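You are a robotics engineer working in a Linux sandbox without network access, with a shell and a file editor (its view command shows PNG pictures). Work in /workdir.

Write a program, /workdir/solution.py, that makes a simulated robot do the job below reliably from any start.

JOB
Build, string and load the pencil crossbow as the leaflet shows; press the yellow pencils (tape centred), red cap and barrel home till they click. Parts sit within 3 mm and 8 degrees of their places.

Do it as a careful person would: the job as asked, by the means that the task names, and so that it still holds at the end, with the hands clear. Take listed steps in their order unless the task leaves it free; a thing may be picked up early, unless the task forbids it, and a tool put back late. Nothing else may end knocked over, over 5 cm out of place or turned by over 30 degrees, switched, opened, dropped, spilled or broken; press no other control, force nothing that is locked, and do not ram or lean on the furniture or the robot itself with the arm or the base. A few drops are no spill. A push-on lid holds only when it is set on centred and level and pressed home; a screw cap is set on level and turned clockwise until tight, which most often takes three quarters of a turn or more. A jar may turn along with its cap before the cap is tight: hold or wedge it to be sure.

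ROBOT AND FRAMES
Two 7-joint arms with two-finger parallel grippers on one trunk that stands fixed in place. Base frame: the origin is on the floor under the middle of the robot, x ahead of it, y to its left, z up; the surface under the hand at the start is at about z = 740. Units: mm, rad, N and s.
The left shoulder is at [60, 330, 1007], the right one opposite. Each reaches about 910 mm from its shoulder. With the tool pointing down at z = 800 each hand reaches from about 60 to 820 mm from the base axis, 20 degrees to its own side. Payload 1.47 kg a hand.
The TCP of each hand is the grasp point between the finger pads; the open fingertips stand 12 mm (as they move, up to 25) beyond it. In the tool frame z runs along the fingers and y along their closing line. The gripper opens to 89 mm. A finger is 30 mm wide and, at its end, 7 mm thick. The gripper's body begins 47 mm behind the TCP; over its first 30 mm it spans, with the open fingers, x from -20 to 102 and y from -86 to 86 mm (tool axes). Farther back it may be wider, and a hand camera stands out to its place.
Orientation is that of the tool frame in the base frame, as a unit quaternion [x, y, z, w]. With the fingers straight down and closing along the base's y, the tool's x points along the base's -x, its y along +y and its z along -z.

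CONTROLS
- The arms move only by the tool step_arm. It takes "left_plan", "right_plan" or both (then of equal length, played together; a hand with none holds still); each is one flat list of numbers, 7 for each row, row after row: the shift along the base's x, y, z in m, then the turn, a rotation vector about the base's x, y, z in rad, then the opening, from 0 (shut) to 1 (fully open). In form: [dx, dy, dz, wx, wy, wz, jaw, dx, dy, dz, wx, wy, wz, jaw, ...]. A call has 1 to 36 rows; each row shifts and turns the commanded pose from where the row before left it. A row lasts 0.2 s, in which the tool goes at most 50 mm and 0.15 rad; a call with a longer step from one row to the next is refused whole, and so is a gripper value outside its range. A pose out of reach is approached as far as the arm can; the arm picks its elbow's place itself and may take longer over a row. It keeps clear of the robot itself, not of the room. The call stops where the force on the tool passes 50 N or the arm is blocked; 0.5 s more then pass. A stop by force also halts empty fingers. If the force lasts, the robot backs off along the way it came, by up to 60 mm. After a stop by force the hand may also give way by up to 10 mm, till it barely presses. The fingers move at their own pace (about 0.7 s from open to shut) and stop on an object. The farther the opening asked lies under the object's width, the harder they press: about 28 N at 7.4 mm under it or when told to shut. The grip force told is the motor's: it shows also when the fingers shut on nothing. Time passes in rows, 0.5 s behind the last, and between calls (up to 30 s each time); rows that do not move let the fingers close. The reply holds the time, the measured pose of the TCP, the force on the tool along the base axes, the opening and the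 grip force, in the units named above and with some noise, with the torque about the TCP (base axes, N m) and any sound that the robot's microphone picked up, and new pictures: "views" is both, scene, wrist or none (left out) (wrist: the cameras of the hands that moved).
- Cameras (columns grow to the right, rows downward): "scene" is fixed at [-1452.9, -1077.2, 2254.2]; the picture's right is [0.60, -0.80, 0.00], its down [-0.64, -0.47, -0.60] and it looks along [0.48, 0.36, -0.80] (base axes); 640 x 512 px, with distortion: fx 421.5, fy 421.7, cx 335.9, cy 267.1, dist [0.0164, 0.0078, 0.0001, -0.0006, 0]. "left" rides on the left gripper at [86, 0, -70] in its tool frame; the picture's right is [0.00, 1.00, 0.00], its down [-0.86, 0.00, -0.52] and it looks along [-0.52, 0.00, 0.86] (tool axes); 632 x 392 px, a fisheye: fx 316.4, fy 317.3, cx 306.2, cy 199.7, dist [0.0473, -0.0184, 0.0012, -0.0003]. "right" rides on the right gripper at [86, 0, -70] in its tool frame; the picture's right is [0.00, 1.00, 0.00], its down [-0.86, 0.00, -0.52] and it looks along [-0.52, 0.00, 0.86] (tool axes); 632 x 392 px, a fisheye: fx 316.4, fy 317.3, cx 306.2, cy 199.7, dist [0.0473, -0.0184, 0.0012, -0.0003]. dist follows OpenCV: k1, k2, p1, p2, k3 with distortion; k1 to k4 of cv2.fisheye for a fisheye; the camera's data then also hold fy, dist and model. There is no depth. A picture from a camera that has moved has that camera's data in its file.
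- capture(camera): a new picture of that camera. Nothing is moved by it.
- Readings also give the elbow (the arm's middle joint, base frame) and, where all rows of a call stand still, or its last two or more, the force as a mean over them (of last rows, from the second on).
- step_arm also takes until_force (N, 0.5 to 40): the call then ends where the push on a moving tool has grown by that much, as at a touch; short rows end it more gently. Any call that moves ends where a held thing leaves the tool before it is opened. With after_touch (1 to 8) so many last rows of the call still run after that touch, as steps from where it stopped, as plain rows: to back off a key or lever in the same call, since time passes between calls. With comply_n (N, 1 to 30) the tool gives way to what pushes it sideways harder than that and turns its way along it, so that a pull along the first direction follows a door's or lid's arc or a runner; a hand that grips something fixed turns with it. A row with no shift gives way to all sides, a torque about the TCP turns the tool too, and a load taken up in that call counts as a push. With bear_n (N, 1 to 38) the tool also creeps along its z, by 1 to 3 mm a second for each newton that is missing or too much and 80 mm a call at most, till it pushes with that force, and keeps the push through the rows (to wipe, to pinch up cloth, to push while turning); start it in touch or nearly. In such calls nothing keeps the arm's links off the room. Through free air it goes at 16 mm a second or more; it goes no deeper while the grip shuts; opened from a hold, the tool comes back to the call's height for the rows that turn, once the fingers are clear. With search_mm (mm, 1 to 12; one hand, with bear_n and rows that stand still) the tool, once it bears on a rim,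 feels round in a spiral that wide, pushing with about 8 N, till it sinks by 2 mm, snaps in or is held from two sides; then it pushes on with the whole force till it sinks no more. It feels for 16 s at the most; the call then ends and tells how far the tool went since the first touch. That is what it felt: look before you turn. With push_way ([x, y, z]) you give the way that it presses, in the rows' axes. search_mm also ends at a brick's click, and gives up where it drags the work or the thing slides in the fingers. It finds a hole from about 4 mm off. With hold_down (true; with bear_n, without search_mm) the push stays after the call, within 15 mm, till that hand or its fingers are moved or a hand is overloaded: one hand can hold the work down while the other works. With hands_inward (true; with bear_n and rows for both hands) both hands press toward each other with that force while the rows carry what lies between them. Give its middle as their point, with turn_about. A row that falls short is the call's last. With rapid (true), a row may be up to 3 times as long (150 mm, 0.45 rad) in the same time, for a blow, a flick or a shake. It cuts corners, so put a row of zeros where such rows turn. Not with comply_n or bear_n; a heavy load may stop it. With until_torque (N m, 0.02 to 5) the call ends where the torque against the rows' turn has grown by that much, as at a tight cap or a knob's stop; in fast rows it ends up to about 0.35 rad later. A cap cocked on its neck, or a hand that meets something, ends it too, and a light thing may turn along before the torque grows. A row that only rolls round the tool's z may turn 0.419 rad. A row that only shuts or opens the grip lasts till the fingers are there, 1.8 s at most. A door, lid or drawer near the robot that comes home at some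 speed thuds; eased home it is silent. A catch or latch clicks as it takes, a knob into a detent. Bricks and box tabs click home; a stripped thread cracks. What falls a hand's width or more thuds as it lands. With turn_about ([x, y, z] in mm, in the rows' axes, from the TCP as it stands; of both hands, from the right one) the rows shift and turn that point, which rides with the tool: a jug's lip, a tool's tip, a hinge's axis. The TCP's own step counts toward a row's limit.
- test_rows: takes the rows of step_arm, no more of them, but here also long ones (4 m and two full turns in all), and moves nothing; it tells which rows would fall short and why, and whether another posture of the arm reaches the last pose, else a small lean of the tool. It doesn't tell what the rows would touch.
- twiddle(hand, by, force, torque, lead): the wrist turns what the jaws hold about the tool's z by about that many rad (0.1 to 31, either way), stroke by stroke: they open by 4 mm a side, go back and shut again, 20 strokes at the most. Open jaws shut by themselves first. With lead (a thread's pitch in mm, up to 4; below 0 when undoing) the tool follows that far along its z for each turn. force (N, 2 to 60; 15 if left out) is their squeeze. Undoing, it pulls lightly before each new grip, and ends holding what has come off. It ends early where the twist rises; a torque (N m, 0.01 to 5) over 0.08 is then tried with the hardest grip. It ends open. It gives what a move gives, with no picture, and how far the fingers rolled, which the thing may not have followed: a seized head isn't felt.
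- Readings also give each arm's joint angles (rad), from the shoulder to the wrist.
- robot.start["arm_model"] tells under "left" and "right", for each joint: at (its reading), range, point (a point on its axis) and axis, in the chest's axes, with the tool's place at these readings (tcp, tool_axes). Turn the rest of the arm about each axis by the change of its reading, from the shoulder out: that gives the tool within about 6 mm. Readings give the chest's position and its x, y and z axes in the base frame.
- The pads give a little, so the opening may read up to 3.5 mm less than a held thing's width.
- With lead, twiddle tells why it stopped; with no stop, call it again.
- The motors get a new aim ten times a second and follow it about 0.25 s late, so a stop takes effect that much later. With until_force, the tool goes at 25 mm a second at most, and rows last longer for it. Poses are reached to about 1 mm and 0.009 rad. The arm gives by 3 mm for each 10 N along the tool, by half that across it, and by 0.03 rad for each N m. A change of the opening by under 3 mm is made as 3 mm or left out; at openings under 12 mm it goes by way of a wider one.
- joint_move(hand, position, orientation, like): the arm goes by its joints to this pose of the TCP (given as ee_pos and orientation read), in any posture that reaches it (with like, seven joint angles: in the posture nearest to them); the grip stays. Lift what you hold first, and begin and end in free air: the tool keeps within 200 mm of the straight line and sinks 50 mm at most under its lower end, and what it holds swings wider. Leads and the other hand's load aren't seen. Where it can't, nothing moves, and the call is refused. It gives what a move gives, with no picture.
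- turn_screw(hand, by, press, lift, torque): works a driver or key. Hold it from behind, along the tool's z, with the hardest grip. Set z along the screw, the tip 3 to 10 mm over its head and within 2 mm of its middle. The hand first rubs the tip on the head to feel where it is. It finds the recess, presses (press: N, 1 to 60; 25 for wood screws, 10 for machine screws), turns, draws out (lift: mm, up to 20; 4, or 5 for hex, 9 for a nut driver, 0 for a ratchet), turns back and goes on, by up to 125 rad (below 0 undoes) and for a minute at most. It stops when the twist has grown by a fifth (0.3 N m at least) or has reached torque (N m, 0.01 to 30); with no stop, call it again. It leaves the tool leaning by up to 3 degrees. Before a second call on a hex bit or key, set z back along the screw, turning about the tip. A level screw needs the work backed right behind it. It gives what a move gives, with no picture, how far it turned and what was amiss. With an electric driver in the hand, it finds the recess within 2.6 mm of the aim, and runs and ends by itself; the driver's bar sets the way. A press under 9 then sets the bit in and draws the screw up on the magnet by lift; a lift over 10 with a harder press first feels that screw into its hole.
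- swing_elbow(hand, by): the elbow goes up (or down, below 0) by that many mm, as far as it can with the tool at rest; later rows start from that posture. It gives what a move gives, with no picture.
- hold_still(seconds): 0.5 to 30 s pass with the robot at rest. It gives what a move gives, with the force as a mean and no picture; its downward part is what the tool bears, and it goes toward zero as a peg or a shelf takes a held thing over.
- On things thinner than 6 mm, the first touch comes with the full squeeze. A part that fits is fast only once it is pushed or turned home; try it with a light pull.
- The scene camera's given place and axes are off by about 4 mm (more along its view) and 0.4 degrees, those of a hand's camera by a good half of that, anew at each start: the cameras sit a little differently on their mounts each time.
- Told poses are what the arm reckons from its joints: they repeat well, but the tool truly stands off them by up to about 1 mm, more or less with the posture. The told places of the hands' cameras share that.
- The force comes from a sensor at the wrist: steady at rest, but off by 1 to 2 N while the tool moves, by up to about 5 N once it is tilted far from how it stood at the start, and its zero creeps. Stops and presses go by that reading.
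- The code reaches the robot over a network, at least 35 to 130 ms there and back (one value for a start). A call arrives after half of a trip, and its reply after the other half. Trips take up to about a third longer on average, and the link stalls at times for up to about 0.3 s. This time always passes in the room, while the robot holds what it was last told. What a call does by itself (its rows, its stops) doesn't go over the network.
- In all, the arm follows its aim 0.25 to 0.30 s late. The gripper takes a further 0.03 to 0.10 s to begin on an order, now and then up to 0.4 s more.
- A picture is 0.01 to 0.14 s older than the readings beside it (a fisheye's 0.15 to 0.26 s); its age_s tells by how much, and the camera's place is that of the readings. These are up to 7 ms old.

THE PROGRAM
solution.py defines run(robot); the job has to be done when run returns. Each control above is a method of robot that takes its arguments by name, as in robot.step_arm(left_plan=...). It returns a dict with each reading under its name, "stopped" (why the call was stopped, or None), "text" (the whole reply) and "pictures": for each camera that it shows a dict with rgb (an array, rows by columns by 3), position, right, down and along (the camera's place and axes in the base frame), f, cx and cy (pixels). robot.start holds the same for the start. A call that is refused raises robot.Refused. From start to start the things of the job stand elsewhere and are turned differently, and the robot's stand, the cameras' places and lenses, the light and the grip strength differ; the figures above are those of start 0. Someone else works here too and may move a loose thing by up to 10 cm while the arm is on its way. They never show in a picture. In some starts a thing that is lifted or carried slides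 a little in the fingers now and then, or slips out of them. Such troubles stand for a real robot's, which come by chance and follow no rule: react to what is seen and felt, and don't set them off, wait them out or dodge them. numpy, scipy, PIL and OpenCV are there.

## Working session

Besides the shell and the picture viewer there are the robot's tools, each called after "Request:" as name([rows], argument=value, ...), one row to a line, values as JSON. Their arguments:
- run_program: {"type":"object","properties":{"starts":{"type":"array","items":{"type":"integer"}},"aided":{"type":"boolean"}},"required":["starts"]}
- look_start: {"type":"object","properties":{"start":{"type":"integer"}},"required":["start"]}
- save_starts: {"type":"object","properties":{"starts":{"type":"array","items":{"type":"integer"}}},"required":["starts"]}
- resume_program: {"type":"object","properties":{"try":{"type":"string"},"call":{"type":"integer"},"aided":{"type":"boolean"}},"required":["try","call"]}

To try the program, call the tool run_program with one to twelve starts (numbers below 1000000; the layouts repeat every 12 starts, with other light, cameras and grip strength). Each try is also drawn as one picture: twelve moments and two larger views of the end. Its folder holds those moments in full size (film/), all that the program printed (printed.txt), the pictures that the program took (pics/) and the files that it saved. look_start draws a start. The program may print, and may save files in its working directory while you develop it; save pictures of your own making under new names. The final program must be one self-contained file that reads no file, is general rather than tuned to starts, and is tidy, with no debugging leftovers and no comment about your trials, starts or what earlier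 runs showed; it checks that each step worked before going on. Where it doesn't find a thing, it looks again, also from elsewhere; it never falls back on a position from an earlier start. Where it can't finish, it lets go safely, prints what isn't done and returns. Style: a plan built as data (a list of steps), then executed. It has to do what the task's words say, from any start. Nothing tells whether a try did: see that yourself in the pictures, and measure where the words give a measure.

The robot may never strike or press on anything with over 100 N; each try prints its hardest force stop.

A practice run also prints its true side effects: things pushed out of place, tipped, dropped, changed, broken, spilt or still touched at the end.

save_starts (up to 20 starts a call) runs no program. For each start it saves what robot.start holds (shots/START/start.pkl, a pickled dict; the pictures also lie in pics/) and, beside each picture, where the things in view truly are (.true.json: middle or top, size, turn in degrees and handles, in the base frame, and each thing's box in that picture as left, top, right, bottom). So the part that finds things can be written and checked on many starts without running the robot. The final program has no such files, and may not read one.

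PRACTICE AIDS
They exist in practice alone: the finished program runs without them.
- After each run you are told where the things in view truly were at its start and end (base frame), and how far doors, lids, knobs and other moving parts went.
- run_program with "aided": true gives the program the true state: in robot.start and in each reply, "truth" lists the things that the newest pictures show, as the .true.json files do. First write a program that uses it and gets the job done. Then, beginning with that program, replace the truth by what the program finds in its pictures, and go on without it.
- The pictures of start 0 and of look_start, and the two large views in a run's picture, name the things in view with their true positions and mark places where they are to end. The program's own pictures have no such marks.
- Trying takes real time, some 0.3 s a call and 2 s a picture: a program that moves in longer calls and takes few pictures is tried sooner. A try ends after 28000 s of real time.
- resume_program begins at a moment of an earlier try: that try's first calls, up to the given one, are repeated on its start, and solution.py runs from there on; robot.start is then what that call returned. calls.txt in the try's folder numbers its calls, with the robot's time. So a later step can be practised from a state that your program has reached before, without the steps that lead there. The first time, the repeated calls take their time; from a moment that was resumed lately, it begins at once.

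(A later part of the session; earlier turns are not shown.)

```bash
cd /workdir; sed -n 291,540p src/h_steps.py; cat hx.py mk.py dry.py
```

```text
def stations(cell, name):
    """The poses of a part resting on its guides, before their ends, and where the hand leaves it."""
    thread = THREADS[SEATS[name][0]]
    return [out_from(goal(cell, name), thread, *at) for at in ((thread.rest, thread.rise), (thread.entry + 4, 0), (max(thread.stop, 0), 0))]


def mount(cell, name, part, bring):
    """Takes a loose part, has it brought to the jig, and slides it onto its guides. Gives the arm that did it, and the part."""
    thread, poses = THREADS[part.kind], stations(cell, name)
    arm = fetch(cell, part, Seat(poses, thread.hands, 0, 0)).arm
    bring(arm, raised(poses[0], 9))
    if thread.sign > 0:
        hold_jig(cell, arm, [holding(arm, T) for T in [raised(poses[2], APPROACH)] + poses[1:]])
    enter(cell, arm, name, thread)
    part = let_go(cell, arm)
    free_jig(cell)
    return arm, part


def grip_on_guides(cell, name, part):
    """Grips a sleeve where it sits on its pencils, and has the jig held."""
    thread, T = THREADS[part.kind], goal(cell, name)
    part.T = out_from(T, thread, -misplacement(part, T)[0][0])
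    poses = [part.T] + stations(cell, name)[1:]
    choice = choose(cell, part, [Seat(poses, thread.hands, 0, 0)], grips(part.kind, True), [np.eye(4)])
    if choice is None:
        raise Failure(f"the {name} can't be gripped where it sits")
    pick(cell, choice, lift=0)
    try:
        hold_jig(cell, choice.arm, [U @ choice.grip.tool for U in [raised(T, APPROACH)] + poses])
    except Failure:
        let_go(cell, choice.arm)
        raise
    return choice.arm


def seated(cell, name, part):
    """Whether a sleeve is on its pencils. If so, it is slid into its place and counted as built in."""
    T, thread = goal(cell, name), THREADS[part.kind]
    if in_place(part, T):
        adopt(cell, name, part)
    elif engaged(part, T, thread):
        short = misplacement(part, T)[0][0] < 0
        arm = grip_on_guides(cell, name, part)
        slide(cell, arm, T, thread) if short else arm.move(holding(arm, T), mm=1, until_force=8)
        part = let_go(cell, arm)
        free_jig(cell)
        verify(cell, arm, name, part)
    return name in cell.built


def thread_on(cell, name):
    """Slides a band or the peg onto its pair of pencils while the other hand holds the jig."""
    kind = SEATS[name][0]
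    part = cell.locate(kind, THREADS[kind].hands, goal(cell, name)[:3, 3])
    if not seated(cell, name, part):
        arm, part = mount(cell, name, part, lambda arm, T: cell.travel(arm, holding(arm, T)))
        verify(cell, arm, name, part)


def ready(cell, part, way):
    """Whether a tip stands where it was left, with its string leaving it that way."""
    left_there = cell.combed is not None and np.linalg.norm(part.middle() - cell.combed) < 15
    return left_there and upright(part) and abs(wrap(string_way(part, twin(cell, part)) - way)) < 28


def straighten(cell, name):
    """Gets a tip to stand with its string running straight from its shut end. Gives that tip, or one that is on the bow."""
    for _ in range(4):
        part = cell.locate("tip", HANDS, goal(cell, name)[:3, 3] if cell.combed is None else cell.combed)
        if engaged(part, goal(cell, name), THREADS["tip"]):
            return part
        other = cell.locate("tip", HANDS, part.middle(), besides=part)
        if ready(cell, part, 172):
            return part
        comb(cell, take_anyhow(cell, [part, other]))
    raise Failure("the tips did not come to stand with their string straight")


def first_tip(cell, name):
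    """Slides one tip onto the bow, and leaves the other standing on the jig."""
    def bring(arm, T):
        stand_twin(cell, arm, T, apply(cell.jig(), LANDING))
        carry_slowly(cell, arm, [pose(T[:3, :3], apply(cell.jig(), [-40, -95, 125])), T])

    part, cell.combed = straighten(cell, name), None
    if not seated(cell, name, part):
        arm, part = mount(cell, name, part, bring)
        verify(cell, arm, name, part)


def take_off(cell, name):
    """Draws a tip off the bow again."""
    part = cell.built.pop(name)
    cell.loose.append(part)
    arm = grip_on_guides(cell, name, part)
    arm.move(holding(arm, stations(cell, name)[1]), mm=2, until_force=15)
    arm.lift(APPROACH, until_force=6)
    free_jig(cell)
    cell.combed = None
    empty_hands(cell)


def second_tip(cell, name):
    """Turns the waiting tip to face the first, and slides it onto the bow. Where it has fallen, the stringing begins anew."""
    for _ in range(4):
        if "right tip" not in cell.built:
            first_tip(cell, "right tip")
        part = cell.locate("tip", HANDS, goal(cell, name)[:3, 3])
        if seated(cell, name, part):
            return
        if ready(cell, part, 0):
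            cell.combed = None
            arm, part = mount(cell, name, part, lambda arm, T: lead(cell, arm, (97,), 22, T))
            return verify(cell, arm, name, part)
        arm = upright(part) and take_by_pin(cell, part, twin(cell, part))
        set_waiting(cell, arm) if arm else take_off(cell, "right tip")
    raise Failure("the second tip did not come to face the first")


def string_shows(cell, view):
    """How clearly the string stands out from the red cap, on the straight line from tip to tip."""
    line = np.linspace(*[apply(cell.built[name].T, RING) for name in ("right tip", "left tip")], 85)[37:48]
    across = np.arange(-5, 5.1, 0.25)[:, None, None] * cell.jig()[:3, 0]
    red = sample(colour_map(view, "red"), view.project(line + across)).mean(1)
    log("      string", red[::2].round(1))
    return min(red[:8].max(), red[-8:].max()) - red[8:-8].min()


def check_string(cell, name):
    """Looks whether the string runs straight. If it is caught somewhere, the second tip comes off to be put on anew."""
    if name not in cell.built:
        second_tip(cell, name)
    middle = apply(cell.jig(), [0, 0, 72])
    for _ in range(3):
        views = cell.inspect(cell.handiest(middle, ("right",)), middle, CHECK_VIEWS)
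        if not cell.refit("jig", views):
            raise Failure("the jig is not where it was")
        if max(string_shows(cell, view) for view in views) > 0.25:
            return
        cell.misses += 1
    take_off(cell, name)
    raise Failure("the string does not run straight")


def load(cell, name):
    """Slides the dart's shaft into the barrel, and pushes its head home."""
    thread = THREADS["dart"]
    part = cell.locate("dart", HANDS, goal(cell, name)[:3, 3])
    if not engaged(part, goal(cell, name), thread):
        part = mount(cell, name, part, lambda arm, T: cell.travel(arm, holding(arm, T)))[1]
    distance = max(misplacement(part, goal(cell, name))[0][0], 1)
    verify(cell, shove(cell, part, goal(cell, name), distance), name, part)


def confirm(cell, name):
    """Looks at a part once more, and puts it right if later work has moved it."""
    if name not in cell.built:
        return {"right tip": first_tip, "left tip": second_tip}.get(name, thread_on)(cell, name)
    part = cell.built.pop(name)
    cell.loose.append(part)
    verify(cell, cell.handiest(part.middle(), ("right",)), name, part)


PLAN = [
    (lay, "saddle"),
    (lay, "first yellow pencil"), (press, "first yellow pencil"),
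    (lay, "second yellow pencil"), (press, "second yellow pencil"),
    (lay, "first green pencil"), (lay, "second green pencil"),
    (lay, "cap"), (press, "cap"),
    (thread_on, "right band"), (thread_on, "left band"),
    (thread_on, "peg"),
    (straighten, "right tip"),
    (lay, "barrel"), (press, "barrel"),
    (first_tip, "right tip"), (second_tip, "left tip"), (check_string, "left tip"),
    (load, "dart"),
    (confirm, "right band"), (confirm, "left band"), (confirm, "right tip"), (confirm, "left tip"), (confirm, "peg"),
]
ATTEMPTS = 7


# ---------------------------------------------------------------- carrying out the plan

def put_away(cell, arm):
    """Sets the load down where it can be taken again."""
    if arm.load.kind == "tip":
        return comb(cell, arm) if twin(cell, arm.load) in cell.loose else set_waiting(cell, arm)
    R = arm.tool() @ arm.load.T
    poses = [resting_on(arm.load.kind, turn(EZ, yaw) @ R, place) for place in free_places(cell, arm.load)
             for yaw in (0, 45, -45, 90, -90, 135, -135, 180)]
    poses = [T for T in poses if arm.chain.posture(holding(arm, T)) is not None] or poses
    set_down(cell, arm, max(poses, key=lambda T: round(cell.room(arm, holding(arm, raised(T, 6)), arm.width + RELEASE, 5, arm.load))))


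def empty_hands(cell):
    """Lets go of the jig, and sets down what a hand still holds: at worst, on whatever is under it."""
    free_jig(cell)
    for arm in cell.arms.values():
        try:
            cell.check_load(arm)
            if arm.load:
                arm.lift(25, until_force=6)
                put_away(cell, arm)
        except Failure:
            if arm.load:
                arm.move(raised(arm.tool(), TABLE + fingertip(arm.width) - arm.tool()[2, 3]), mm=4, until_force=2)
                let_go(cell, arm)


def perform(cell, action, name):
    """Tries a step until it has worked. Gives the last trouble if it never did."""
    trouble = None
    for cell.attempt in range(ATTEMPTS):
        try:
            log("STEP", action.__name__, name, cell.attempt, cell.rig.reply["clock"])
            empty_hands(cell)
            if not cell.surveys or cell.attempt in (3, 5) or "jig" in str(trouble):
                cell.survey()
            action(cell, name)
            return None
        except (Failure, cell.rig.robot.Refused) as failure:
            log("FAILURE", failure, WHERE())
            trouble = failure
    return trouble


def stand_back(cell):
    for finish in (empty_hands, lambda c: c.park(c.arms["left"]), lambda c: c.park(c.arms["right"])):
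        try:
            finish(cell)
        except (Failure, cell.rig.robot.Refused) as failure:
            print("While standing back:", failure)


def run(robot):
    cell = Cell(robot, [kind for kind, _ in SEATS.values()])
    for number, (action, name) in enumerate(PLAN):
        trouble = perform(cell, action, name)
        if trouble:
            print(f"Stopped because {trouble}. Not done:", "; ".join(f"{a.__name__} {n}" for a, n in PLAN[number:]))
            break
    else:
        print("The crossbow is built, strung and loaded.")
    stand_back(cell)
import pickle, time, os, sys, traceback
np.set_printoptions(suppress=True,precision=2,linewidth=170)
NAMES={'saddle':'cross saddle','cap':'cross cap','tip':'string tip','band':'wound band','peg':'banded clothes peg','yellow':'taped pencil','green':'stock pencil','barrel':'short barrel','dart':'eraser-tipped dart'}
_H={}
def log(*a):
    if 'f' not in _H: _H['f']=open('log.txt','a')
    r=_H.get('robot'); print(f"{r.n:4d}" if r else '',*a,file=_H['f'],flush=True)
    if a and a[0]=='FAILURE': print(r.n,*a)
def rel(A,B):
    d=twist_between(np.eye(4),inverse(A)@B); return np.r_[d[:3],np.degrees(d[3:])]
def TRUTH(part):
    r=_H.get('robot'); ts=[t for t in (r.lasttruth if r else []) if NAMES[part.kind] in t['name']]
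    if not ts: return ''
    t=min(ts,key=lambda t:np.linalg.norm(np.array(t['centre'])-part.middle()))
    return f"ERR {part.middle()-t['centre']} true yaw {t.get('yaw')} tilt {t.get('tilt')}"
def DESCRIBE(c):
    if c is None: return None
    U=c.T@c.grip.tool; V=c.seat.poses[-1]@c.grip.tool
    return f"{c.arm.hand} cost {c.cost:.2f} w {c.grip.width} open {c.opening} drop {c.drop} tip {apply(c.grip.tool,[0,0,fingertip(c.grip.width)])} lean {angle(U[:3,2],-EZ):.0f}>{angle(V[:3,2],-EZ):.0f} yaw {stance(U)[6]:.0f}>{stance(V)[6]:.0f} seatcost {c.seat.cost:.1f}"
def WHERE():
    return '>'.join(f.name for f in traceback.extract_tb(sys.exc_info()[2])[1:])
class Proxy:
    def __init__(s,r,n=0): s.r=r; s.n=n; s.start=r.start; s.Refused=r.Refused; s.lasttruth=[]; s.note(r.start); s.times=collections.Counter(); s.clock=r.start['clock']
    def note(s,rep):
        if rep.get('truth'): s.lasttruth=rep['truth']
    def __getattr__(s,k):
        f=getattr(s.r,k)
        def g(**kw):
            s.n+=1; rep=f(**kw); s.note(rep)
            if k!='capture' and k!='test_rows':
                extra={a:b for a,b in rep.items() if not a.startswith(('left_','right_','chest','stopped in','stops so')) and 'joints allow' not in a and a not in('text','pictures','truth','clock') and b is not None}
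                if 'by as much' in extra.get('stopped',''): del extra['stopped']
                if extra: log('   #',rep['clock'],str(extra)[:300])
            if k=='test_rows' and 'every row' not in rep['text']: log('   #',rep['text'][:200])
            return rep
        return g
_look=Arm.look
def look(self):
    v=_look(self); n=_H['robot'].n; tag=sys._getframe(1).f_code.co_name
    if tag=='inspect': tag=sys._getframe(2).f_code.co_name
    pickle.dump(dict(hand=v.hand,told=v.mount.told,merr=v.mount.error,wood=v.mount.wood,rgb=v.rgb,focal=v.focal,middle=v.middle,dist=v.dist,reading=v.reading,error=v.error,opening=v.opening,truth=_H['robot'].lasttruth,
        bodies=[(b.kind,b.T) for b in _H['cell'].bodies()],load=self.load and (self.load.kind,self.load.T)),open(f'k_{n:04d}_{tag.replace("_","")}.pkl','wb'))
    return v
Arm.look=look
class _P(pickle.Pickler):
    def persistent_id(s,o):
        if isinstance(o,Shape): return ('shape',[k for k,v in SHAPES.items() if v is o][0])
        if isinstance(o,Proxy): return ('robot',0)
        if o is _Cell: return ('class','_Cell')
        if isinstance(o,type) and globals().get(o.__name__) is o: return ('class',o.__name__)
        if o is _H['cell'].rig.reply: return ('reply',0)
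class _U(pickle.Unpickler):
    def persistent_load(s,p):
        return SHAPES[p[1]] if p[0]=='shape' else _H['robot'] if p[0]=='robot' else _H['robot'].start if p[0]=='reply' else globals()[p[1]]
_perform=perform
def perform(cell,action,name):
    k=PLAN.index((action,name)); r=_H['robot']
    if k<_H['first']: return None
    if k>=STOP_AT or r.n>MAX_CALLS: return 'dev stop'
    if k>_H['first']:
        _P(open(f'cp_{k:02d}.pkl','wb')).dump((cell,r.n,k,{h:cell.rig.reply[h] for h in cell.rig.reply if h not in('pictures',)})); log('CHECKPOINT',k,'cpu',round(time.process_time()),'rss',__import__('resource').getrusage(0).ru_maxrss//1024,time.strftime('%H:%M'))
    global ATTEMPTS
    ATTEMPTS=3 if 'tip' in name or action is confirm else 4
    if action is confirm and name not in cell.built: return None
    t=_perform(cell,action,name)
    if t and 'tip' in name: log('GAVE UP',name); print('GAVE UP',name); return None
    return t
_Cell=Cell; _run=run
def run(robot):
    global Cell
    r=_H['robot']=Proxy(robot); _H['first']=0
    if robot.start['clock']>1:
        cell,r.n,_H['first'],reply=_U(open(open('/workdir/resume.txt').read().strip(),'rb')).load()
        cell.rig.reply=dict(reply,**robot.start)
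    else: cell=_Cell(r,[kind for kind,_ in SEATS.values()])
    _H['cell']=cell; Cell=lambda *a:cell
    try: _run(r)
    except Exception:
        log(traceback.format_exc()); print(traceback.format_exc()[-700:])
    log('END',cell.rig.reply['clock'],'cpu',round(time.process_time())); print('calls',r.n,'cpu',round(time.process_time()))
"""mk.py final | mk.py [STOP_AT [MAX_CALLS]] [extra.py ...] -> solution.py"""
import sys,glob,re
parts=[open(f).read().strip('\n') for f in sorted(glob.glob('/workdir/src/*.py'))]
args=sys.argv[1:]
if args==['final']:
    text='\n\n\n'.join(parts)+'\n'
    text=re.sub(r'(?m)^\s*?log\(.*\n','',text) if False else ''.join(l for l in text.splitlines(True) if not l.lstrip().startswith('log('))
    text=text.replace(' as refusal:',':')
else:
    nums=[int(a) for a in args if a.isdigit()]+[None]*2
    text='\n\n\n'.join(parts+[f'STOP_AT={nums[0] or 99}; MAX_CALLS={nums[1] or 9000}',open('/workdir/hx.py').read()]+[open(a).read() for a in args if not a.isdigit()])+'\n'
compile(text,'s','exec')
open('/workdir/solution.py','w').write(text)
"""dry.py [-v] [from=K] S... : kinematic dry run of the plan, perception patched out"""
from p1 import *
import traceback, copy
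args=sys.argv[1:]; dev.VERB='-v' in args
FROM=int(([a[5:] for a in args if a.startswith('from=')] or [12])[0]); SEED=int(([a[5:] for a in args if a.startswith('seed=')] or [0])[0]); RESET='reset' in args
G=dev.__dict__
class Refused(Exception): pass
class Robot:
    Refused=Refused
    def __init__(s,k):
        s.start=pickle.load(open(f'/workdir/shots/{k}/start.pkl','rb')); s.rep={k:v for k,v in s.start.items() if k!='pictures'}; s.n=0; s.warn=[]
    def put(s,h,T,jaw=None):
        s.rep=dict(s.rep); a=s.cell.arms[h]; q=a.chain.posture(T)
        s.rep[h+'_ee_pos']=T[:3,3]; s.rep[h+'_orientation']=Rotation.from_matrix(T[:3,:3]).as_quat()
        if q is not None: s.rep[h+'_joint angles']=q
        if jaw is not None: s.rep[h+'_opening']=jaw*89 if jaw else s.width
    def walk(s,h,plan):
        T=s.cell.arms[h].reading(); out=[]
        for r in np.reshape(plan,(-1,7)): T=nudged(T,np.r_[r[:3]*1000,r[3:6]]); out.append(T)
        return out,r[6]
    def hard(s,h,Ts):
        a=s.cell.arms[h]; last=a.joints()[6]
        for T in Ts:
            w=apply(T,[0,0,-WRIST])-SHOULDER[h]
            if np.linalg.norm(w)>REACH+8: return 'far'
            q=a.chain.posture(T)
            if q is not None:
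                if abs(q[6]-last)>3.5: return 'wrist'
                last=q[6]
    def step_arm(s,until_force=None,bear_n=None,hold_down=None,push_way=None,**kw):
        s.n+=1; (k,plan),=kw.items(); h=k[:-5]; Ts,jaw=s.walk(h,plan); stop=None
        names=[f.name for f in traceback.extract_stack()]
        if until_force and names[-4] in('hold_jig','press') and np.linalg.norm(plan[:3])<0.0011: Ts=Ts[:5]; stop='touch'
        if until_force and names[-4]=='press' and until_force>10: s.cell.rig.clicks+=1
        if s.hard(h,Ts): s.warn.append((s.hard(h,Ts),names[-6:-3]))
        s.put(h,Ts[-1],jaw); s.rep['stopped']=stop; return s.rep
    def test_rows(s,**kw):
        s.n+=1; (k,plan),=kw.items(); h=k[:-5]; why=s.hard(h,s.walk(h,plan)[0])
        if why: log('   # short',why)
        return {'text':'short' if why else 'every row is in reach'}
    def joint_move(s,hand,position,like,orientation):
        s.n+=1; s.put(hand,pose(Rotation.from_quat(orientation).as_matrix(),position)); s.rep['stopped']=None; return s.rep
Arm.look=lambda s:None
def study(s,guess,arm):
    s.inspect(arm,guess.middle(),ROD_VIEWS if guess.kind in RODS else CLOSE_UP); guess.score=.8; return guess
Cell.study=study; Cell.make_out=lambda s,g,v,r:g; Cell.survey=lambda s,keep=None:None
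Cell.refit=lambda *a,**k:True; G['string_shows']=lambda *a:1
G['last_look']=lambda *a:np.zeros(3); G['sight_load']=lambda *a:None
_pick=pick
def pk(cell,choice,*a,**k):
    cell.rig.robot.width=choice.grip.width; cell.rig.robot.picks.append(f'{choice.arm.hand[0]}{choice.cost:.1f}'); _pick(cell,choice,*a,**k)
G['pick']=pk
_st=stand_twin
def st(cell,arm,R,place):
    o=_st(cell,arm,R,place); o.T=ring_at(turn(EZ,rng.uniform(0,360)),apply(o.T,RING)+np.r_[rng.normal(0,7,2),0])
    if RESET and place[2]>760 and not hasattr(cell,'once'): cell.once=1; o.T=resting_on('tip',turn(EX,90),place)
    return o
G['stand_twin']=st
def ent(cell,arm,name,thread):
    for T in stations(cell,name): arm.move(holding(arm,T))
G['enter']=ent
def ver(cell,arm,name,part):
    cell.inspect(arm,goal(cell,name)[:3,3],ROD_VIEWS if part.kind in('yellow','green') else CHECK_VIEWS); part.T=goal(cell,name); adopt(cell,name,part)
G['verify']=ver
_free=Cell.free
def fr(s,arm,poses,margin):
    ok=_free(s,arm,poses,margin)
    if not ok and margin<6:
        r=[s.room(arm,T,arm.opening(),margin,arm.load) for T in poses]; k=int(np.argmin(r)); T=poses[k]
        who=[(b.kind,i) for b in s.bodies() for i,m in enumerate([Body(sh,T) for sh in hand_shapes(arm.opening())]+[Body(arm.load.shape,T@arm.load.T)]) if gap(m,b,margin)<margin]
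        print('      not free',k,'of',len(poses),round(r[k],1),who,apply(inverse(s.jig()),T[:3,3]),[f.name for f in traceback.extract_stack()][-5:-3])
    return ok
Cell.free=fr
def lg(*a):
    if dev.VERB or a[0]=='FAILURE': print(*a)
G['log']=log=lg; G['WHERE']=lambda:'>'.join(f.name for f in traceback.extract_tb(sys.exc_info()[2])[1:])
G['TRUTH']=lambda p:''
for s in [int(a) for a in args if a.isdigit()]:
    rng=np.random.default_rng(s+100*SEED); t0=time.time()
    cell=mkcell(s); r=Robot(s); r.cell=cell; r.picks=[]; r.width=0; cell.rig.robot=r; cell.surveys=1
    for a in cell.arms.values(): r.put(a.hand,PARK[a.hand]); cell.rig.reply=r.rep
    for k,(action,name) in enumerate(PLAN):
        if k<FROM:
            if action not in (press,straighten,check_string):
                part=next(p for p in cell.loose if p.kind==SEATS[name][0]); part.T=goal(cell,name); adopt(cell,name,part)
            continue
        tr=perform(cell,action,name)
        if tr: print('STOPPED',name,tr); break
    print('== layout',s,'calls',r.n,'picks',' '.join(r.picks),'warn',r.warn,'t',round(time.time()-t0))
```

```bash
cd /workdir; cat dev.py rg.py r1.py ed.py lg.sh; ls; ls runs | tail -30
```

```text
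import sys,glob,os,pickle,json,inspect,time
import numpy as np
np.set_printoptions(suppress=True,precision=2,linewidth=170)
for _f in sorted(glob.glob('/workdir/src/*.py')):
    exec(compile(open(_f).read(),_f,'exec'),globals())
from scipy.optimize import least_squares
def ld(f): return np.load(f,allow_pickle=True).item()
def defaults(f): return {k:v.default for k,v in inspect.signature(f).parameters.items()}
def crop(view,P,half,size=400,bodies=(),gain=1.15,label=None,fing=True):
    P=np.array(P,float); C=view.camera(); o=C[:3,3]; z=P-o; D=np.linalg.norm(z); z/=D
    x=-C[:3,0]; x=unit(x-z*(x@z)); y=np.cross(z,x)
    g=(np.arange(size)-(size-1)/2)/(size/2)*half
    u,v=np.meshgrid(g,g); m=view.project(P+u[...,None]*x+v[...,None]*y).astype(np.float32)
    im=cv2.remap(np.ascontiguousarray(view.rgb[:,:,::-1]),m[...,0],m[...,1],cv2.INTER_CUBIC)
    im=np.clip(255*(im/255.)**0.8*gain,0,255).astype(np.uint8)
    others=list(bodies)+([Body(fingers(view.opening),np.eye(4),hand=view.hand)] if fing else [])
    for k,b in enumerate(bodies):
        if b.seen_at(view) is None: continue
        idx,_=visible_edges(view,b,others); d=apply(b.seen_at(view),b.shape.points[idx])-o; d=d*(D/(d@z))[:,None]
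        for p in np.stack([d@x,d@y],-1)/half*(size/2)+(size-1)/2:
            if abs(p).max()<5000: cv2.circle(im,(int(p[0]*4),int(p[1]*4)),4,[(255,255,0),(255,0,255),(0,255,255),(0,255,0)][k%4],-1,cv2.LINE_AA,2)
    if label is not None: cv2.putText(im,str(label),(5,18),0,0.55,(0,0,255),2)
    return im
def sheet(ims,cols,name='/workdir/v/a.png'):
    ims=list(ims)
    while len(ims)%cols: ims=ims+[np.zeros_like(ims[0])]
    cv2.imwrite(name,np.vstack([np.hstack(ims[i:i+cols]) for i in range(0,len(ims),cols)]))
def fitdims(fn,par,free,groups,reaches=(3,2,1.5),spacing=1,screens=(),wprior=0.3):
    """groups: list of (body, views); the body's shape is replaced"""
    par=dict(par)
    for reach in reaches:
        sh=Shape(fn(**par),spacing); obs=[]
        for b,vs in groups:
            b.shape=sh
            for v in vs:
                m=measure(v,b,[b]+list(screens)+list(getattr(b,'screens',[])),reach)
                if m: obs.append((groups.index((b,vs)),v,sh.source[m[0]],m[1],m[2],m[4]*m[5]))
        G=len(groups); N=len(obs)
        def res(x):
            p=dict(par); p.update(zip(free,x[6*G+3*N:])); V=np.vstack(fn(**p)); out=[]
            for i,(gi,v,s,u,n,q) in enumerate(obs):
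                b=groups[gi][0]; T=b.seen_at(v)@nudged(np.eye(4),x[6*gi:6*gi+6]*[1,1,1,.03,.03,.03]*(b.spread is not None))
                a,c=V[s[:,0].astype(int)],V[s[:,1].astype(int)]
                out.append(((v.project(apply(T,a+(c-a)*s[:,2:])+x[6*G+3*i:6*G+3*i+3]*(b.hand is None))-u)*n).sum(1)*np.sqrt(q))
            return np.r_[np.concatenate(out),x[:6*G]*.05,x[6*G:6*G+3*N]*2,wprior*(x[6*G+3*N:]-x0[6*G+3*N:])]
        x0=np.r_[np.zeros(6*G+3*N),[par[k] for k in free]]
        r=least_squares(res,x0,loss='cauchy',f_scale=max(.4,reach/5),max_nfev=10); x=r.x
        for gi,(b,vs) in enumerate(groups): b.T=b.T@nudged(np.eye(4),x[6*gi:6*gi+6]*[1,1,1,.03,.03,.03]*(b.spread is not None))
        par.update(zip(free,x[6*G+3*N:]))
    print(fn.__name__,'med',np.median(np.abs(r.fun)).round(3),{k:round(float(v),2) for k,v in par.items()})
    for b,vs in groups: b.shape=Shape(fn(**par),spacing)
    return par
def loadk(f,mounts=None):
    d=pickle.load(open(f,'rb')); v=View.__new__(View)
    mounts={} if mounts is None else mounts
    if d['hand'] not in mounts:
        m=Mount.__new__(Mount); m.told=d['told']; m.error=d['merr'].copy(); m.wood=d.get('wood',np.array([.03,-.25])); mounts[d['hand']]=m
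    v.mount=mounts[d['hand']]
    for k in ('hand','rgb','focal','middle','dist','reading','error','opening'): setattr(v,k,d[k])
    v.size=np.array(v.rgb.shape[1::-1]); v.maps={}; v.raw=d; v.tag=f[:-4].split('_')[-1]; v.file=f
    return v
def loadrun(d,pat='*'):
    m={}; return [loadk(f,m) for f in sorted(glob.glob(f'/workdir/runs/{d}/k_*_{pat}.pkl'))]
def truth(s):
    th={}
    for f in glob.glob(f'/workdir/shots/{s%12}/pics/*.true.json'):
        for t in json.load(open(f))['things']: th[(t['name'],tuple(t['centre']))]=t
    return list(th.values())
def load008(s):
    vs=loadrun(f'008_start{s}')
    for h in HANDS: learn_wood([v for v in vs if v.hand==h and v.tag=='survey'])
    return vs
def tpose(t): return shift(*t['centre'])@turn(EZ,t['yaw'] or 0)
NAMES={'saddle':'cross saddle','cap':'cross cap','tip':'string tip','band':'wound band','peg':'banded clothes peg','yellow':'taped pencil','green':'stock pencil','barrel':'short barrel','dart':'eraser-tipped dart'}
def loadcal(s):
    al=load008(s); c=pickle.load(open(f'/workdir/v/cal{s}.pkl','rb'))
    for v in al: v.mount.error=c['err'][v.hand]
    return al,[Body(SHAPES[k],T) for k,T in zip(('jig','rack','tray','leaflet'),c['T'])]
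def rel(A,B):
    d=twist_between(np.eye(4),inverse(A)@B); return np.r_[d[:3],np.degrees(d[3:])]
def log(*a): print(*a) if VERB else None
VERB=0
def K(run,n):
    f=glob.glob(f'/workdir/runs/{run}/k_{n:04d}_*.pkl')[0]; v=loadk(f); v.bodies=[Part(k,T) for k,T in v.raw['bodies']]; v.load=v.raw['load'] and Part(*v.raw['load'],hand=v.hand); return v
def full(v,bodies=(),scale=1):
    im=np.clip(255*(np.ascontiguousarray(v.rgb[:,:,::-1])/255.)**0.8*1.15,0,255).astype(np.uint8); im=cv2.resize(im,None,fx=scale,fy=scale,interpolation=cv2.INTER_CUBIC)
    others=list(bodies)+[Body(fingers(v.opening),np.eye(4),hand=v.hand)]
    for k,b in enumerate(bodies):
        idx,_=visible_edges(v,b,others)
        for p in (v.project(apply(b.seen_at(v),b.shape.points[idx]))+.5)*scale-.5: cv2.circle(im,(int(p[0]*4),int(p[1]*4)),2,[(255,255,0),(255,0,255),(0,255,255),(0,255,0)][k%4],-1,cv2.LINE_AA,2)
    return im
def held(v,half=30,size=330,over=True):
    return crop(v,apply(v.tool(),[0,0,fingertip(v.opening)-5]),half,size,[v.load] if over and v.load else [])
def KS(run,a,b,tag='*'):
    ns=[int(f.split('/k_')[1][:4]) for f in sorted(glob.glob(f'/workdir/runs/{run}/k_*_{tag}.pkl'))]
    vs=[K(run,n) for n in ns if a<=n<=b]; m={}
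    for v in vs: v.mount=m.setdefault(v.hand,v.mount)
    return vs
def TR(v,kind): return [t for t in v.raw['truth'] if NAMES[kind] in t['name']]
def TRUTH(p): return ''
"""offline regression helpers: groups of saved views with truth"""
from dev import *
import re,types
RUNS=sorted(os.path.basename(d) for d in glob.glob('/workdir/runs/0[2-9][4-9]_start*')+glob.glob('/workdir/runs/0[3-9][0-3]_start*'))
def groups(run,tag):
    """lists of picture numbers that were judged together"""
    ns=[int(f.split('/k_')[1][:4]) for f in sorted(glob.glob(f'/workdir/runs/{run}/k_*_{tag}.pkl'))]
    ends={int(l.split()[0]) for l in open(f'/workdir/runs/{run}/log.txt') if re.match(r'\s*\d+\s+(refit|sight|fit|studied|verify|last look|in hand|FAILURE)',l)}
    out,cur=[],[]
    for n in ns:
        if cur and n-cur[-1]>14: cur=[]
        cur.append(n)
        if n in ends: out.append(cur); cur=[]
    return out
def views(run,ns):
    vs=[K(run,n) for n in ns]
    for v in vs: v.mount=vs[0].mount
    return vs
def fake(vs):
    c=Cell.__new__(Cell); bs=vs[0].bodies
    c.furniture={b.kind:b for b in bs if b.kind in BOARDS+('leaflet',)}; c.built={}; c.loose=[]
    for b in bs:
        if b.kind in c.furniture: continue
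        name=[n for n,(k,S) in SEATS.items() if k==b.kind and n not in c.built and np.linalg.norm((c.jig()@S-b.T)[:3,3])<2.3 and abs((c.jig()@S-b.T)[2,3])<1e-6]
        if name: c.built[name[0]]=b
        else: c.loose.append(b)
    c.arms={}; c.decoys=[]; c.spoilt=[]; c.misses=0; c.surveys=1; c.kinds=[k for k,_ in SEATS.values()]
    return c
def aimed(vs,parts):
    def off(b):
        w=(ROD_VIEWS if b.kind in RODS else CLOSE_UP); out=0
        for v in vs:
            d=apply(inverse(v.tool()),b.middle())-v.mount.place()[:3,3]
            out+=min(angle(d,[-np.sin(np.radians(p)),np.tan(np.radians(s)),np.cos(np.radians(p))]) for _,_,p,s,_ in w)
        return out
    return min(parts,key=off)
def err(part,v):
    ts=TR(v,part.kind)
    if not ts: return None
    t=min(ts,key=lambda t:np.linalg.norm(np.array(t['centre'])-part.middle()))
    return part.middle()-t['centre'],t
from rg import *
kinds=sys.argv[1].split(','); runs=[r for r in RUNS if len(sys.argv)<3 or any(a in r for a in sys.argv[2:])]
for run in runs:
    for ns in groups(run,'study'):
        vs=views(run,ns); c=fake(vs)
        g=aimed(vs,c.loose+list(c.built.values()))
        if g.kind not in kinds: continue
        for k,b in list(c.built.items()):
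            if b is g: c.loose.append(c.built.pop(k))
        t0=time.time()
        for kind in BOARDS:
            if gap(g,c.furniture[kind],40)<40: c.refit(kind,vs)
        p=c.make_out(g,vs,18); wide=p is None
        p=p or c.make_out(g,vs,140)
        near=min([np.linalg.norm(np.array(t['centre'])-g.middle()) for t in TR(vs[-1],g.kind)]+[999])
        e=p and err(p,vs[-1])
        bad=(p is None and near<100) or (p is not None and (e is None or np.linalg.norm(e[0])>1.6))
        print(run[-3:],ns[-1],g.kind,f'guess {near:.0f} off','WIDE'*wide,'None' if p is None else f'score {p.score:.2f} merit {p.merit:.2f} yaw {heading(p.T[:3,0]):.1f} slope {np.degrees(np.arcsin(p.T[2,0])):.1f} '+('no truth' if e is None else f"err {e[0]} tyaw {e[1]['yaw']} ttilt {e[1]['tilt']}"),f'{time.time()-t0:.1f}s','<<<<' if bad else '',flush=True)
def sub(f,a,b,n=1):
    import glob
    f=glob.glob(f'/workdir/src/{f}*.py')[0]; s=open(f).read()
    assert s.count(a)>=1,(f,a)
    assert n==0 or s.count(a)==n,(f,a,s.count(a))
    open(f,'w').write(s.replace(a,b))
def block(f,start,end,new):
    import glob
    f=glob.glob(f'/workdir/src/{f}*.py')[0]; s=open(f).read()
    i=s.index(start); j=s.index(end,i+1) if end else len(s)
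    open(f,'w').write(s[:i]+new+s[j:])
#!/bin/bash
# lg.sh run_start [from [to]] : condensed log
awk -v a=${2:-0} -v b=${3:-99999} '($1+0>=a && $1+0<=b) || $1!~/^[0-9]+$/' /workdir/runs/$1/log.txt | grep -v -E "${SKIP:- sight | fit | refit | moved | slide |CHECKPOINT}" | sed -E 's/ +/ /g; s/\[ /[/g; s/ \]/]/g' | cut -c1-${W:-190}
bak
cal0.pkl
cam.py
dev.py
dry.py
e1.py
ed.py
fj.py
fj2.py
fj3.py
fp.py
hx.py
jig.pkl
kin.py
leaf.py
lg.sh
lib0.py
m1.py
m2.py
m3.py
mk.py
mkfit.py
mr.pkl
p1.py
pics
q.py
r1.py
resume.txt
rg.py
runs
shots
show.py
sl.py
solution.py
src
start0
t.py
t2.py
t3.py
t4.py
t5.py
t6.py
v
x0.py
x1.py
017_start0
018_start0
019_start0
020_start0
020_start3
020_start6
021_start0
022_start0
023_start12
023_start13
023_start14
023_start15
023_start16
023_start17
023_start18
023_start19
023_start20
023_start21
023_start22
023_start23
024_start108
024_start109
024_start110
024_start111
024_start112
024_start113
024_start115
024_start116
024_start117
024_start118
```

```bash
cd /workdir; for r in runs/024_*; do echo "== $r"; grep -E "FAILURE|GAVE UP|END|Traceback" $r/log.txt | cut -c1-130 | awk '{k=$0; sub(/^ *[0-9]+ /,"",k); if(k!=p) print; p=k}' | head -9; done
```

```text
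== runs/024_start108
 345 FAILURE the cap slipped out of the fingers lay>travel><genexpr>>glide><genexpr>>follow>check_load
 487 FAILURE no cap was found lay>locate
 832 END 1258.6 cpu 400
== runs/024_start109
 164 FAILURE the first yellow pencil is not in its place lay>verify
 247 FAILURE the second yellow pencil is not in its place lay>verify
 270 FAILURE the fingers did not get hold of the yellow lay>fetch>pick
 281 FAILURE no hand can get there lay>shove>upright_hand
 325 END 423.2 cpu 74
== runs/024_start110
 339 FAILURE the cap slipped out of the fingers lay>travel><genexpr>>glide><genexpr>>follow>check_load
 817 FAILURE the barrel is not in its place lay>verify
 866 FAILURE the barrel can't be gripped as it lies lay>fetch>restage
1056 FAILURE no barrel was found lay>locate
1058 END 1441.2 cpu 229
== runs/024_start111
 751 FAILURE the barrel is not in its place lay>verify
 897 FAILURE the right hand found no way to its aim lay>locate>study>inspect>travel
1024 END 1221.8 cpu 194
== runs/024_start112
 399 FAILURE the band is not where it was thread_on>mount>fetch>pick>last_look
 787 FAILURE the barrel is not in its place lay>verify
 932 FAILURE the right hand found no way to its aim lay>locate>study>inspect>travel
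1127 FAILURE the barrel can't be gripped as it lies lay>fetch>restage
1131 END 1424.6 cpu 220
== runs/024_start113
 291 FAILURE the green is not where it was lay>fetch>pick>last_look
 786 FAILURE the barrel is not in its place lay>verify
1162 FAILURE the left band is not in its place confirm>verify
1204 FAILURE the fingers did not get hold of the band confirm>thread_on>mount>fetch>restage>pick
1306 FAILURE the left hand found no way to its aim confirm>thread_on>locate>study>inspect>travel
1309 END 1710.0 cpu 248
== runs/024_start115
 899 FAILURE the tips did not come to stand with their string straight straighten
1196 FAILURE no tip was found straighten>locate
1370 GAVE UP right tip
1489 FAILURE neither tip can be gripped as it lies first_tip>straighten>take_anyhow
1696 FAILURE no tip was found first_tip>straighten>locate
1863 GAVE UP right tip
2083 FAILURE no tip was found second_tip>first_tip>straighten>locate
2464 GAVE UP left tip
2468 END 3850.1 cpu 1303
== runs/024_start116
1131 FAILURE the dart is not in its place load>verify
1198 FAILURE the left band is not in its place confirm>verify
1225 FAILURE the band slipped out of the fingers confirm>thread_on>mount>fetch>restage>set_down>travel><genexpr>>glide><genexpr>>f
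1269 FAILURE the jig was not found confirm>thread_on>locate>survey>find_furniture
1272 END 1719.9 cpu 301
== runs/024_start117
  78 FAILURE the jig was not made out survey>calibrate
 236 FAILURE the first yellow pencil is not in its place lay>verify
 456 FAILURE no hand can get there press>upright_hand
 493 END 593.0 cpu 86
== runs/024_start118
 252 FAILURE the green is not where it was lay>fetch>pick>last_look
 331 FAILURE the green does not sit in the fingers as it should lay>sight_load
 872 FAILURE the barrel slipped out of the fingers lay>travel><genexpr>>glide><genexpr>>follow>check_load
 920 FAILURE the barrel can't be gripped as it lies lay>fetch>restage
 971 END 1267.9 cpu 206
```

View /workdir/start0/pics/000_scene.png

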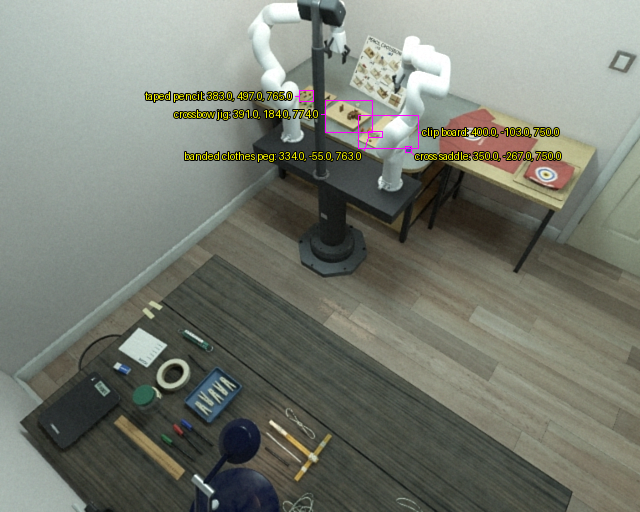

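```bash
cd /workdir; for r in runs/024_*; do echo "== $r"; grep -E " verify " $r/log.txt | sed -E 's/ +/ /g; s/\[ /[/g; s/ \]/]/g' | awk '{s=$0; n=split($0,a,/[\[\]]/); split(a[2],v," "); if (v[1]>1.2||v[1]<-1.2||v[2]>1||v[2]<-1||v[3]>1||v[3]<-1) print s}' | cut -c1-170; done
```

```text
== runs/024_start108
 278 verify first green pencil [-1.4 -0.24 0.17 0. 0.05 0.02] [0.89, 0.88] ERR [0.4 0.28 -0.03] true yaw -94.0 tilt 0
== runs/024_start109
 164 verify first yellow pencil [-2.34 0.32 0.26 0. 0.09 -0.05] [0.71, 0.72] ERR [-0.43 0.26 -0.14] true yaw -91.0 tilt 0
 247 verify second yellow pencil [-2.36 0.2 0.17 0. 0.05 -0.21] [0.66, 0.67] ERR [-0.13 0.25 -0.23] true yaw -91.0 tilt 0
== runs/024_start110
 389 verify cap [-0.5 0.68 1.28 0.26 -0.23 0.07] [0.77, 0.77] ERR [0.23 -0.12 0.55] true yaw -93.0 tilt 0
 817 verify barrel [-6.13 0.61 1.8 -0. -0.34 0.36] [0.22, 0.26] ERR [1.36 30.08 39.39] true yaw 86.0 tilt 67
== runs/024_start111
 358 verify cap [-0.14 -0.51 1.33 0.33 -0.27 0.16] [0.75, 0.75] ERR [-0.24 -0.11 0.62] true yaw -75.0 tilt 0
 751 verify barrel [1.71 -1.52 -0.12 -0. 0.46 -1.22] [0.4, 0.8] ERR [-0.67 -0.44 0.47] true yaw -77.0 tilt 18
== runs/024_start112
 276 verify first green pencil [-1.88 -0. 0.14 0. 0.08 0.22] [0.84, 0.87] ERR [0.49 -1.14 -0.06] true yaw -95.0 tilt 0
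 356 verify cap [0.25 0.54 1.29 0.09 -0.3 -0.09] [0.75, 0.74] ERR [-0.1 0.6 0.58] true yaw -95.0 tilt 0
 787 verify barrel [2.9 0.69 0.11 -0. 0.22 0.32] [0.69, 0.81] ERR [-0.38 0.21 0.69] true yaw -96.0 tilt 10
== runs/024_start113
1149 verify dart [1.06 0.62 -1.39 0. 0.1 0.25] [0.53, 0.79] ERR [0.01 1.19 0.24] true yaw -89.0 tilt 11
1162 verify left band [8.48 -0.21 -0.35 0.2 -0.3 -2.55] [0.24, 0.68] ERR [-1.09 0.15 0.24] true yaw 89.0 tilt 0
== runs/024_start115
 165 verify first yellow pencil [-1.53 -0.09 0.27 -0. 0.15 -0.08] [0.72, 0.72] ERR [-0.71 0.06 -0.14] true yaw -86.0 tilt 0
 223 verify second yellow pencil [-1.25 0.29 0.26 -0. -0.11 0.04] [0.67, 0.67] ERR [-0.13 -0.1 -0.15] true yaw -85.0 tilt 0
 278 verify first green pencil [-1.28 0.14 0.15 0. 0.04 0.16] [0.89, 0.89] ERR [0.12 1.08 -0.05] true yaw -85.0 tilt 0
 357 verify cap [0.6 -0.04 1.33 0.28 -0.25 0.24] [0.79, 0.79] ERR [0.41 -0.11 0.61] true yaw -85.0 tilt 0
== runs/024_start116
 167 verify first yellow pencil [-1.36 0.16 0.26 0. 0. -0.21] [0.74, 0.74] ERR [-0.81 0.07 -0.14] true yaw -97.0 tilt 0
 363 verify cap [0.23 0.04 1.27 0.3 -0.3 0.01] [0.8, 0.79] ERR [0.03 -0.24 0.57] true yaw -97.0 tilt 0
 803 verify barrel [1.36 -1.14 -0.12 -0. 0.06 -0.9] [0.71, 0.77] ERR [0.34 0.04 0.47] true yaw -99.0 tilt 18
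1131 verify dart [-1.94 1.75 -1.34 0. -0.01 0.1] [0.22, 0.33] ERR [7.2 36.88 1.26] true yaw -98.0 tilt 17
1186 verify dart [1.22 -0.74 -1.32 0. 0.06 -0.8] [0.83, 0.83] ERR [-0.12 -0.12 0.31] true yaw -98.0 tilt 16
1198 verify left band [8.18 0.15 -0.11 1.16 0.26 -0.1] [0.53, 0.76] ERR [-0.42 -0.93 0.49] true yaw -98.0 tilt 1
== runs/024_start117
 236 verify first yellow pencil [-2.17 0.65 0.15 0. 0.13 0.12] [0.7, 0.71] ERR [-0.56 -0.41 -0.25] true yaw -83.0 tilt 0
 261 verify first yellow pencil [-2.07 0.67 0.19 0. 0.17 0.13] [0.71, 0.71] ERR [-0.51 -0.33 -0.2] true yaw -83.0 tilt 0
 456 verify cap [-0.59 -0.09 1.15 0.34 -0.03 -0.1] [0.79, 0.79] ERR [0.06 1.41 0.36] true yaw -83.0 tilt 0
== runs/024_start118
 460 verify cap [0.57 0.17 1.24 0.31 -0.14 0.01] [0.77, 0.77] ERR [-0.1 0.1 0.48] true yaw -88.0 tilt 0
 769 verify peg [0.48 -1.21 -0.41 -0.54 1.22 0.5] [0.52, 0.6] ERR [-0.41 -0.25 -0.11] true yaw -87.0 tilt 0
```

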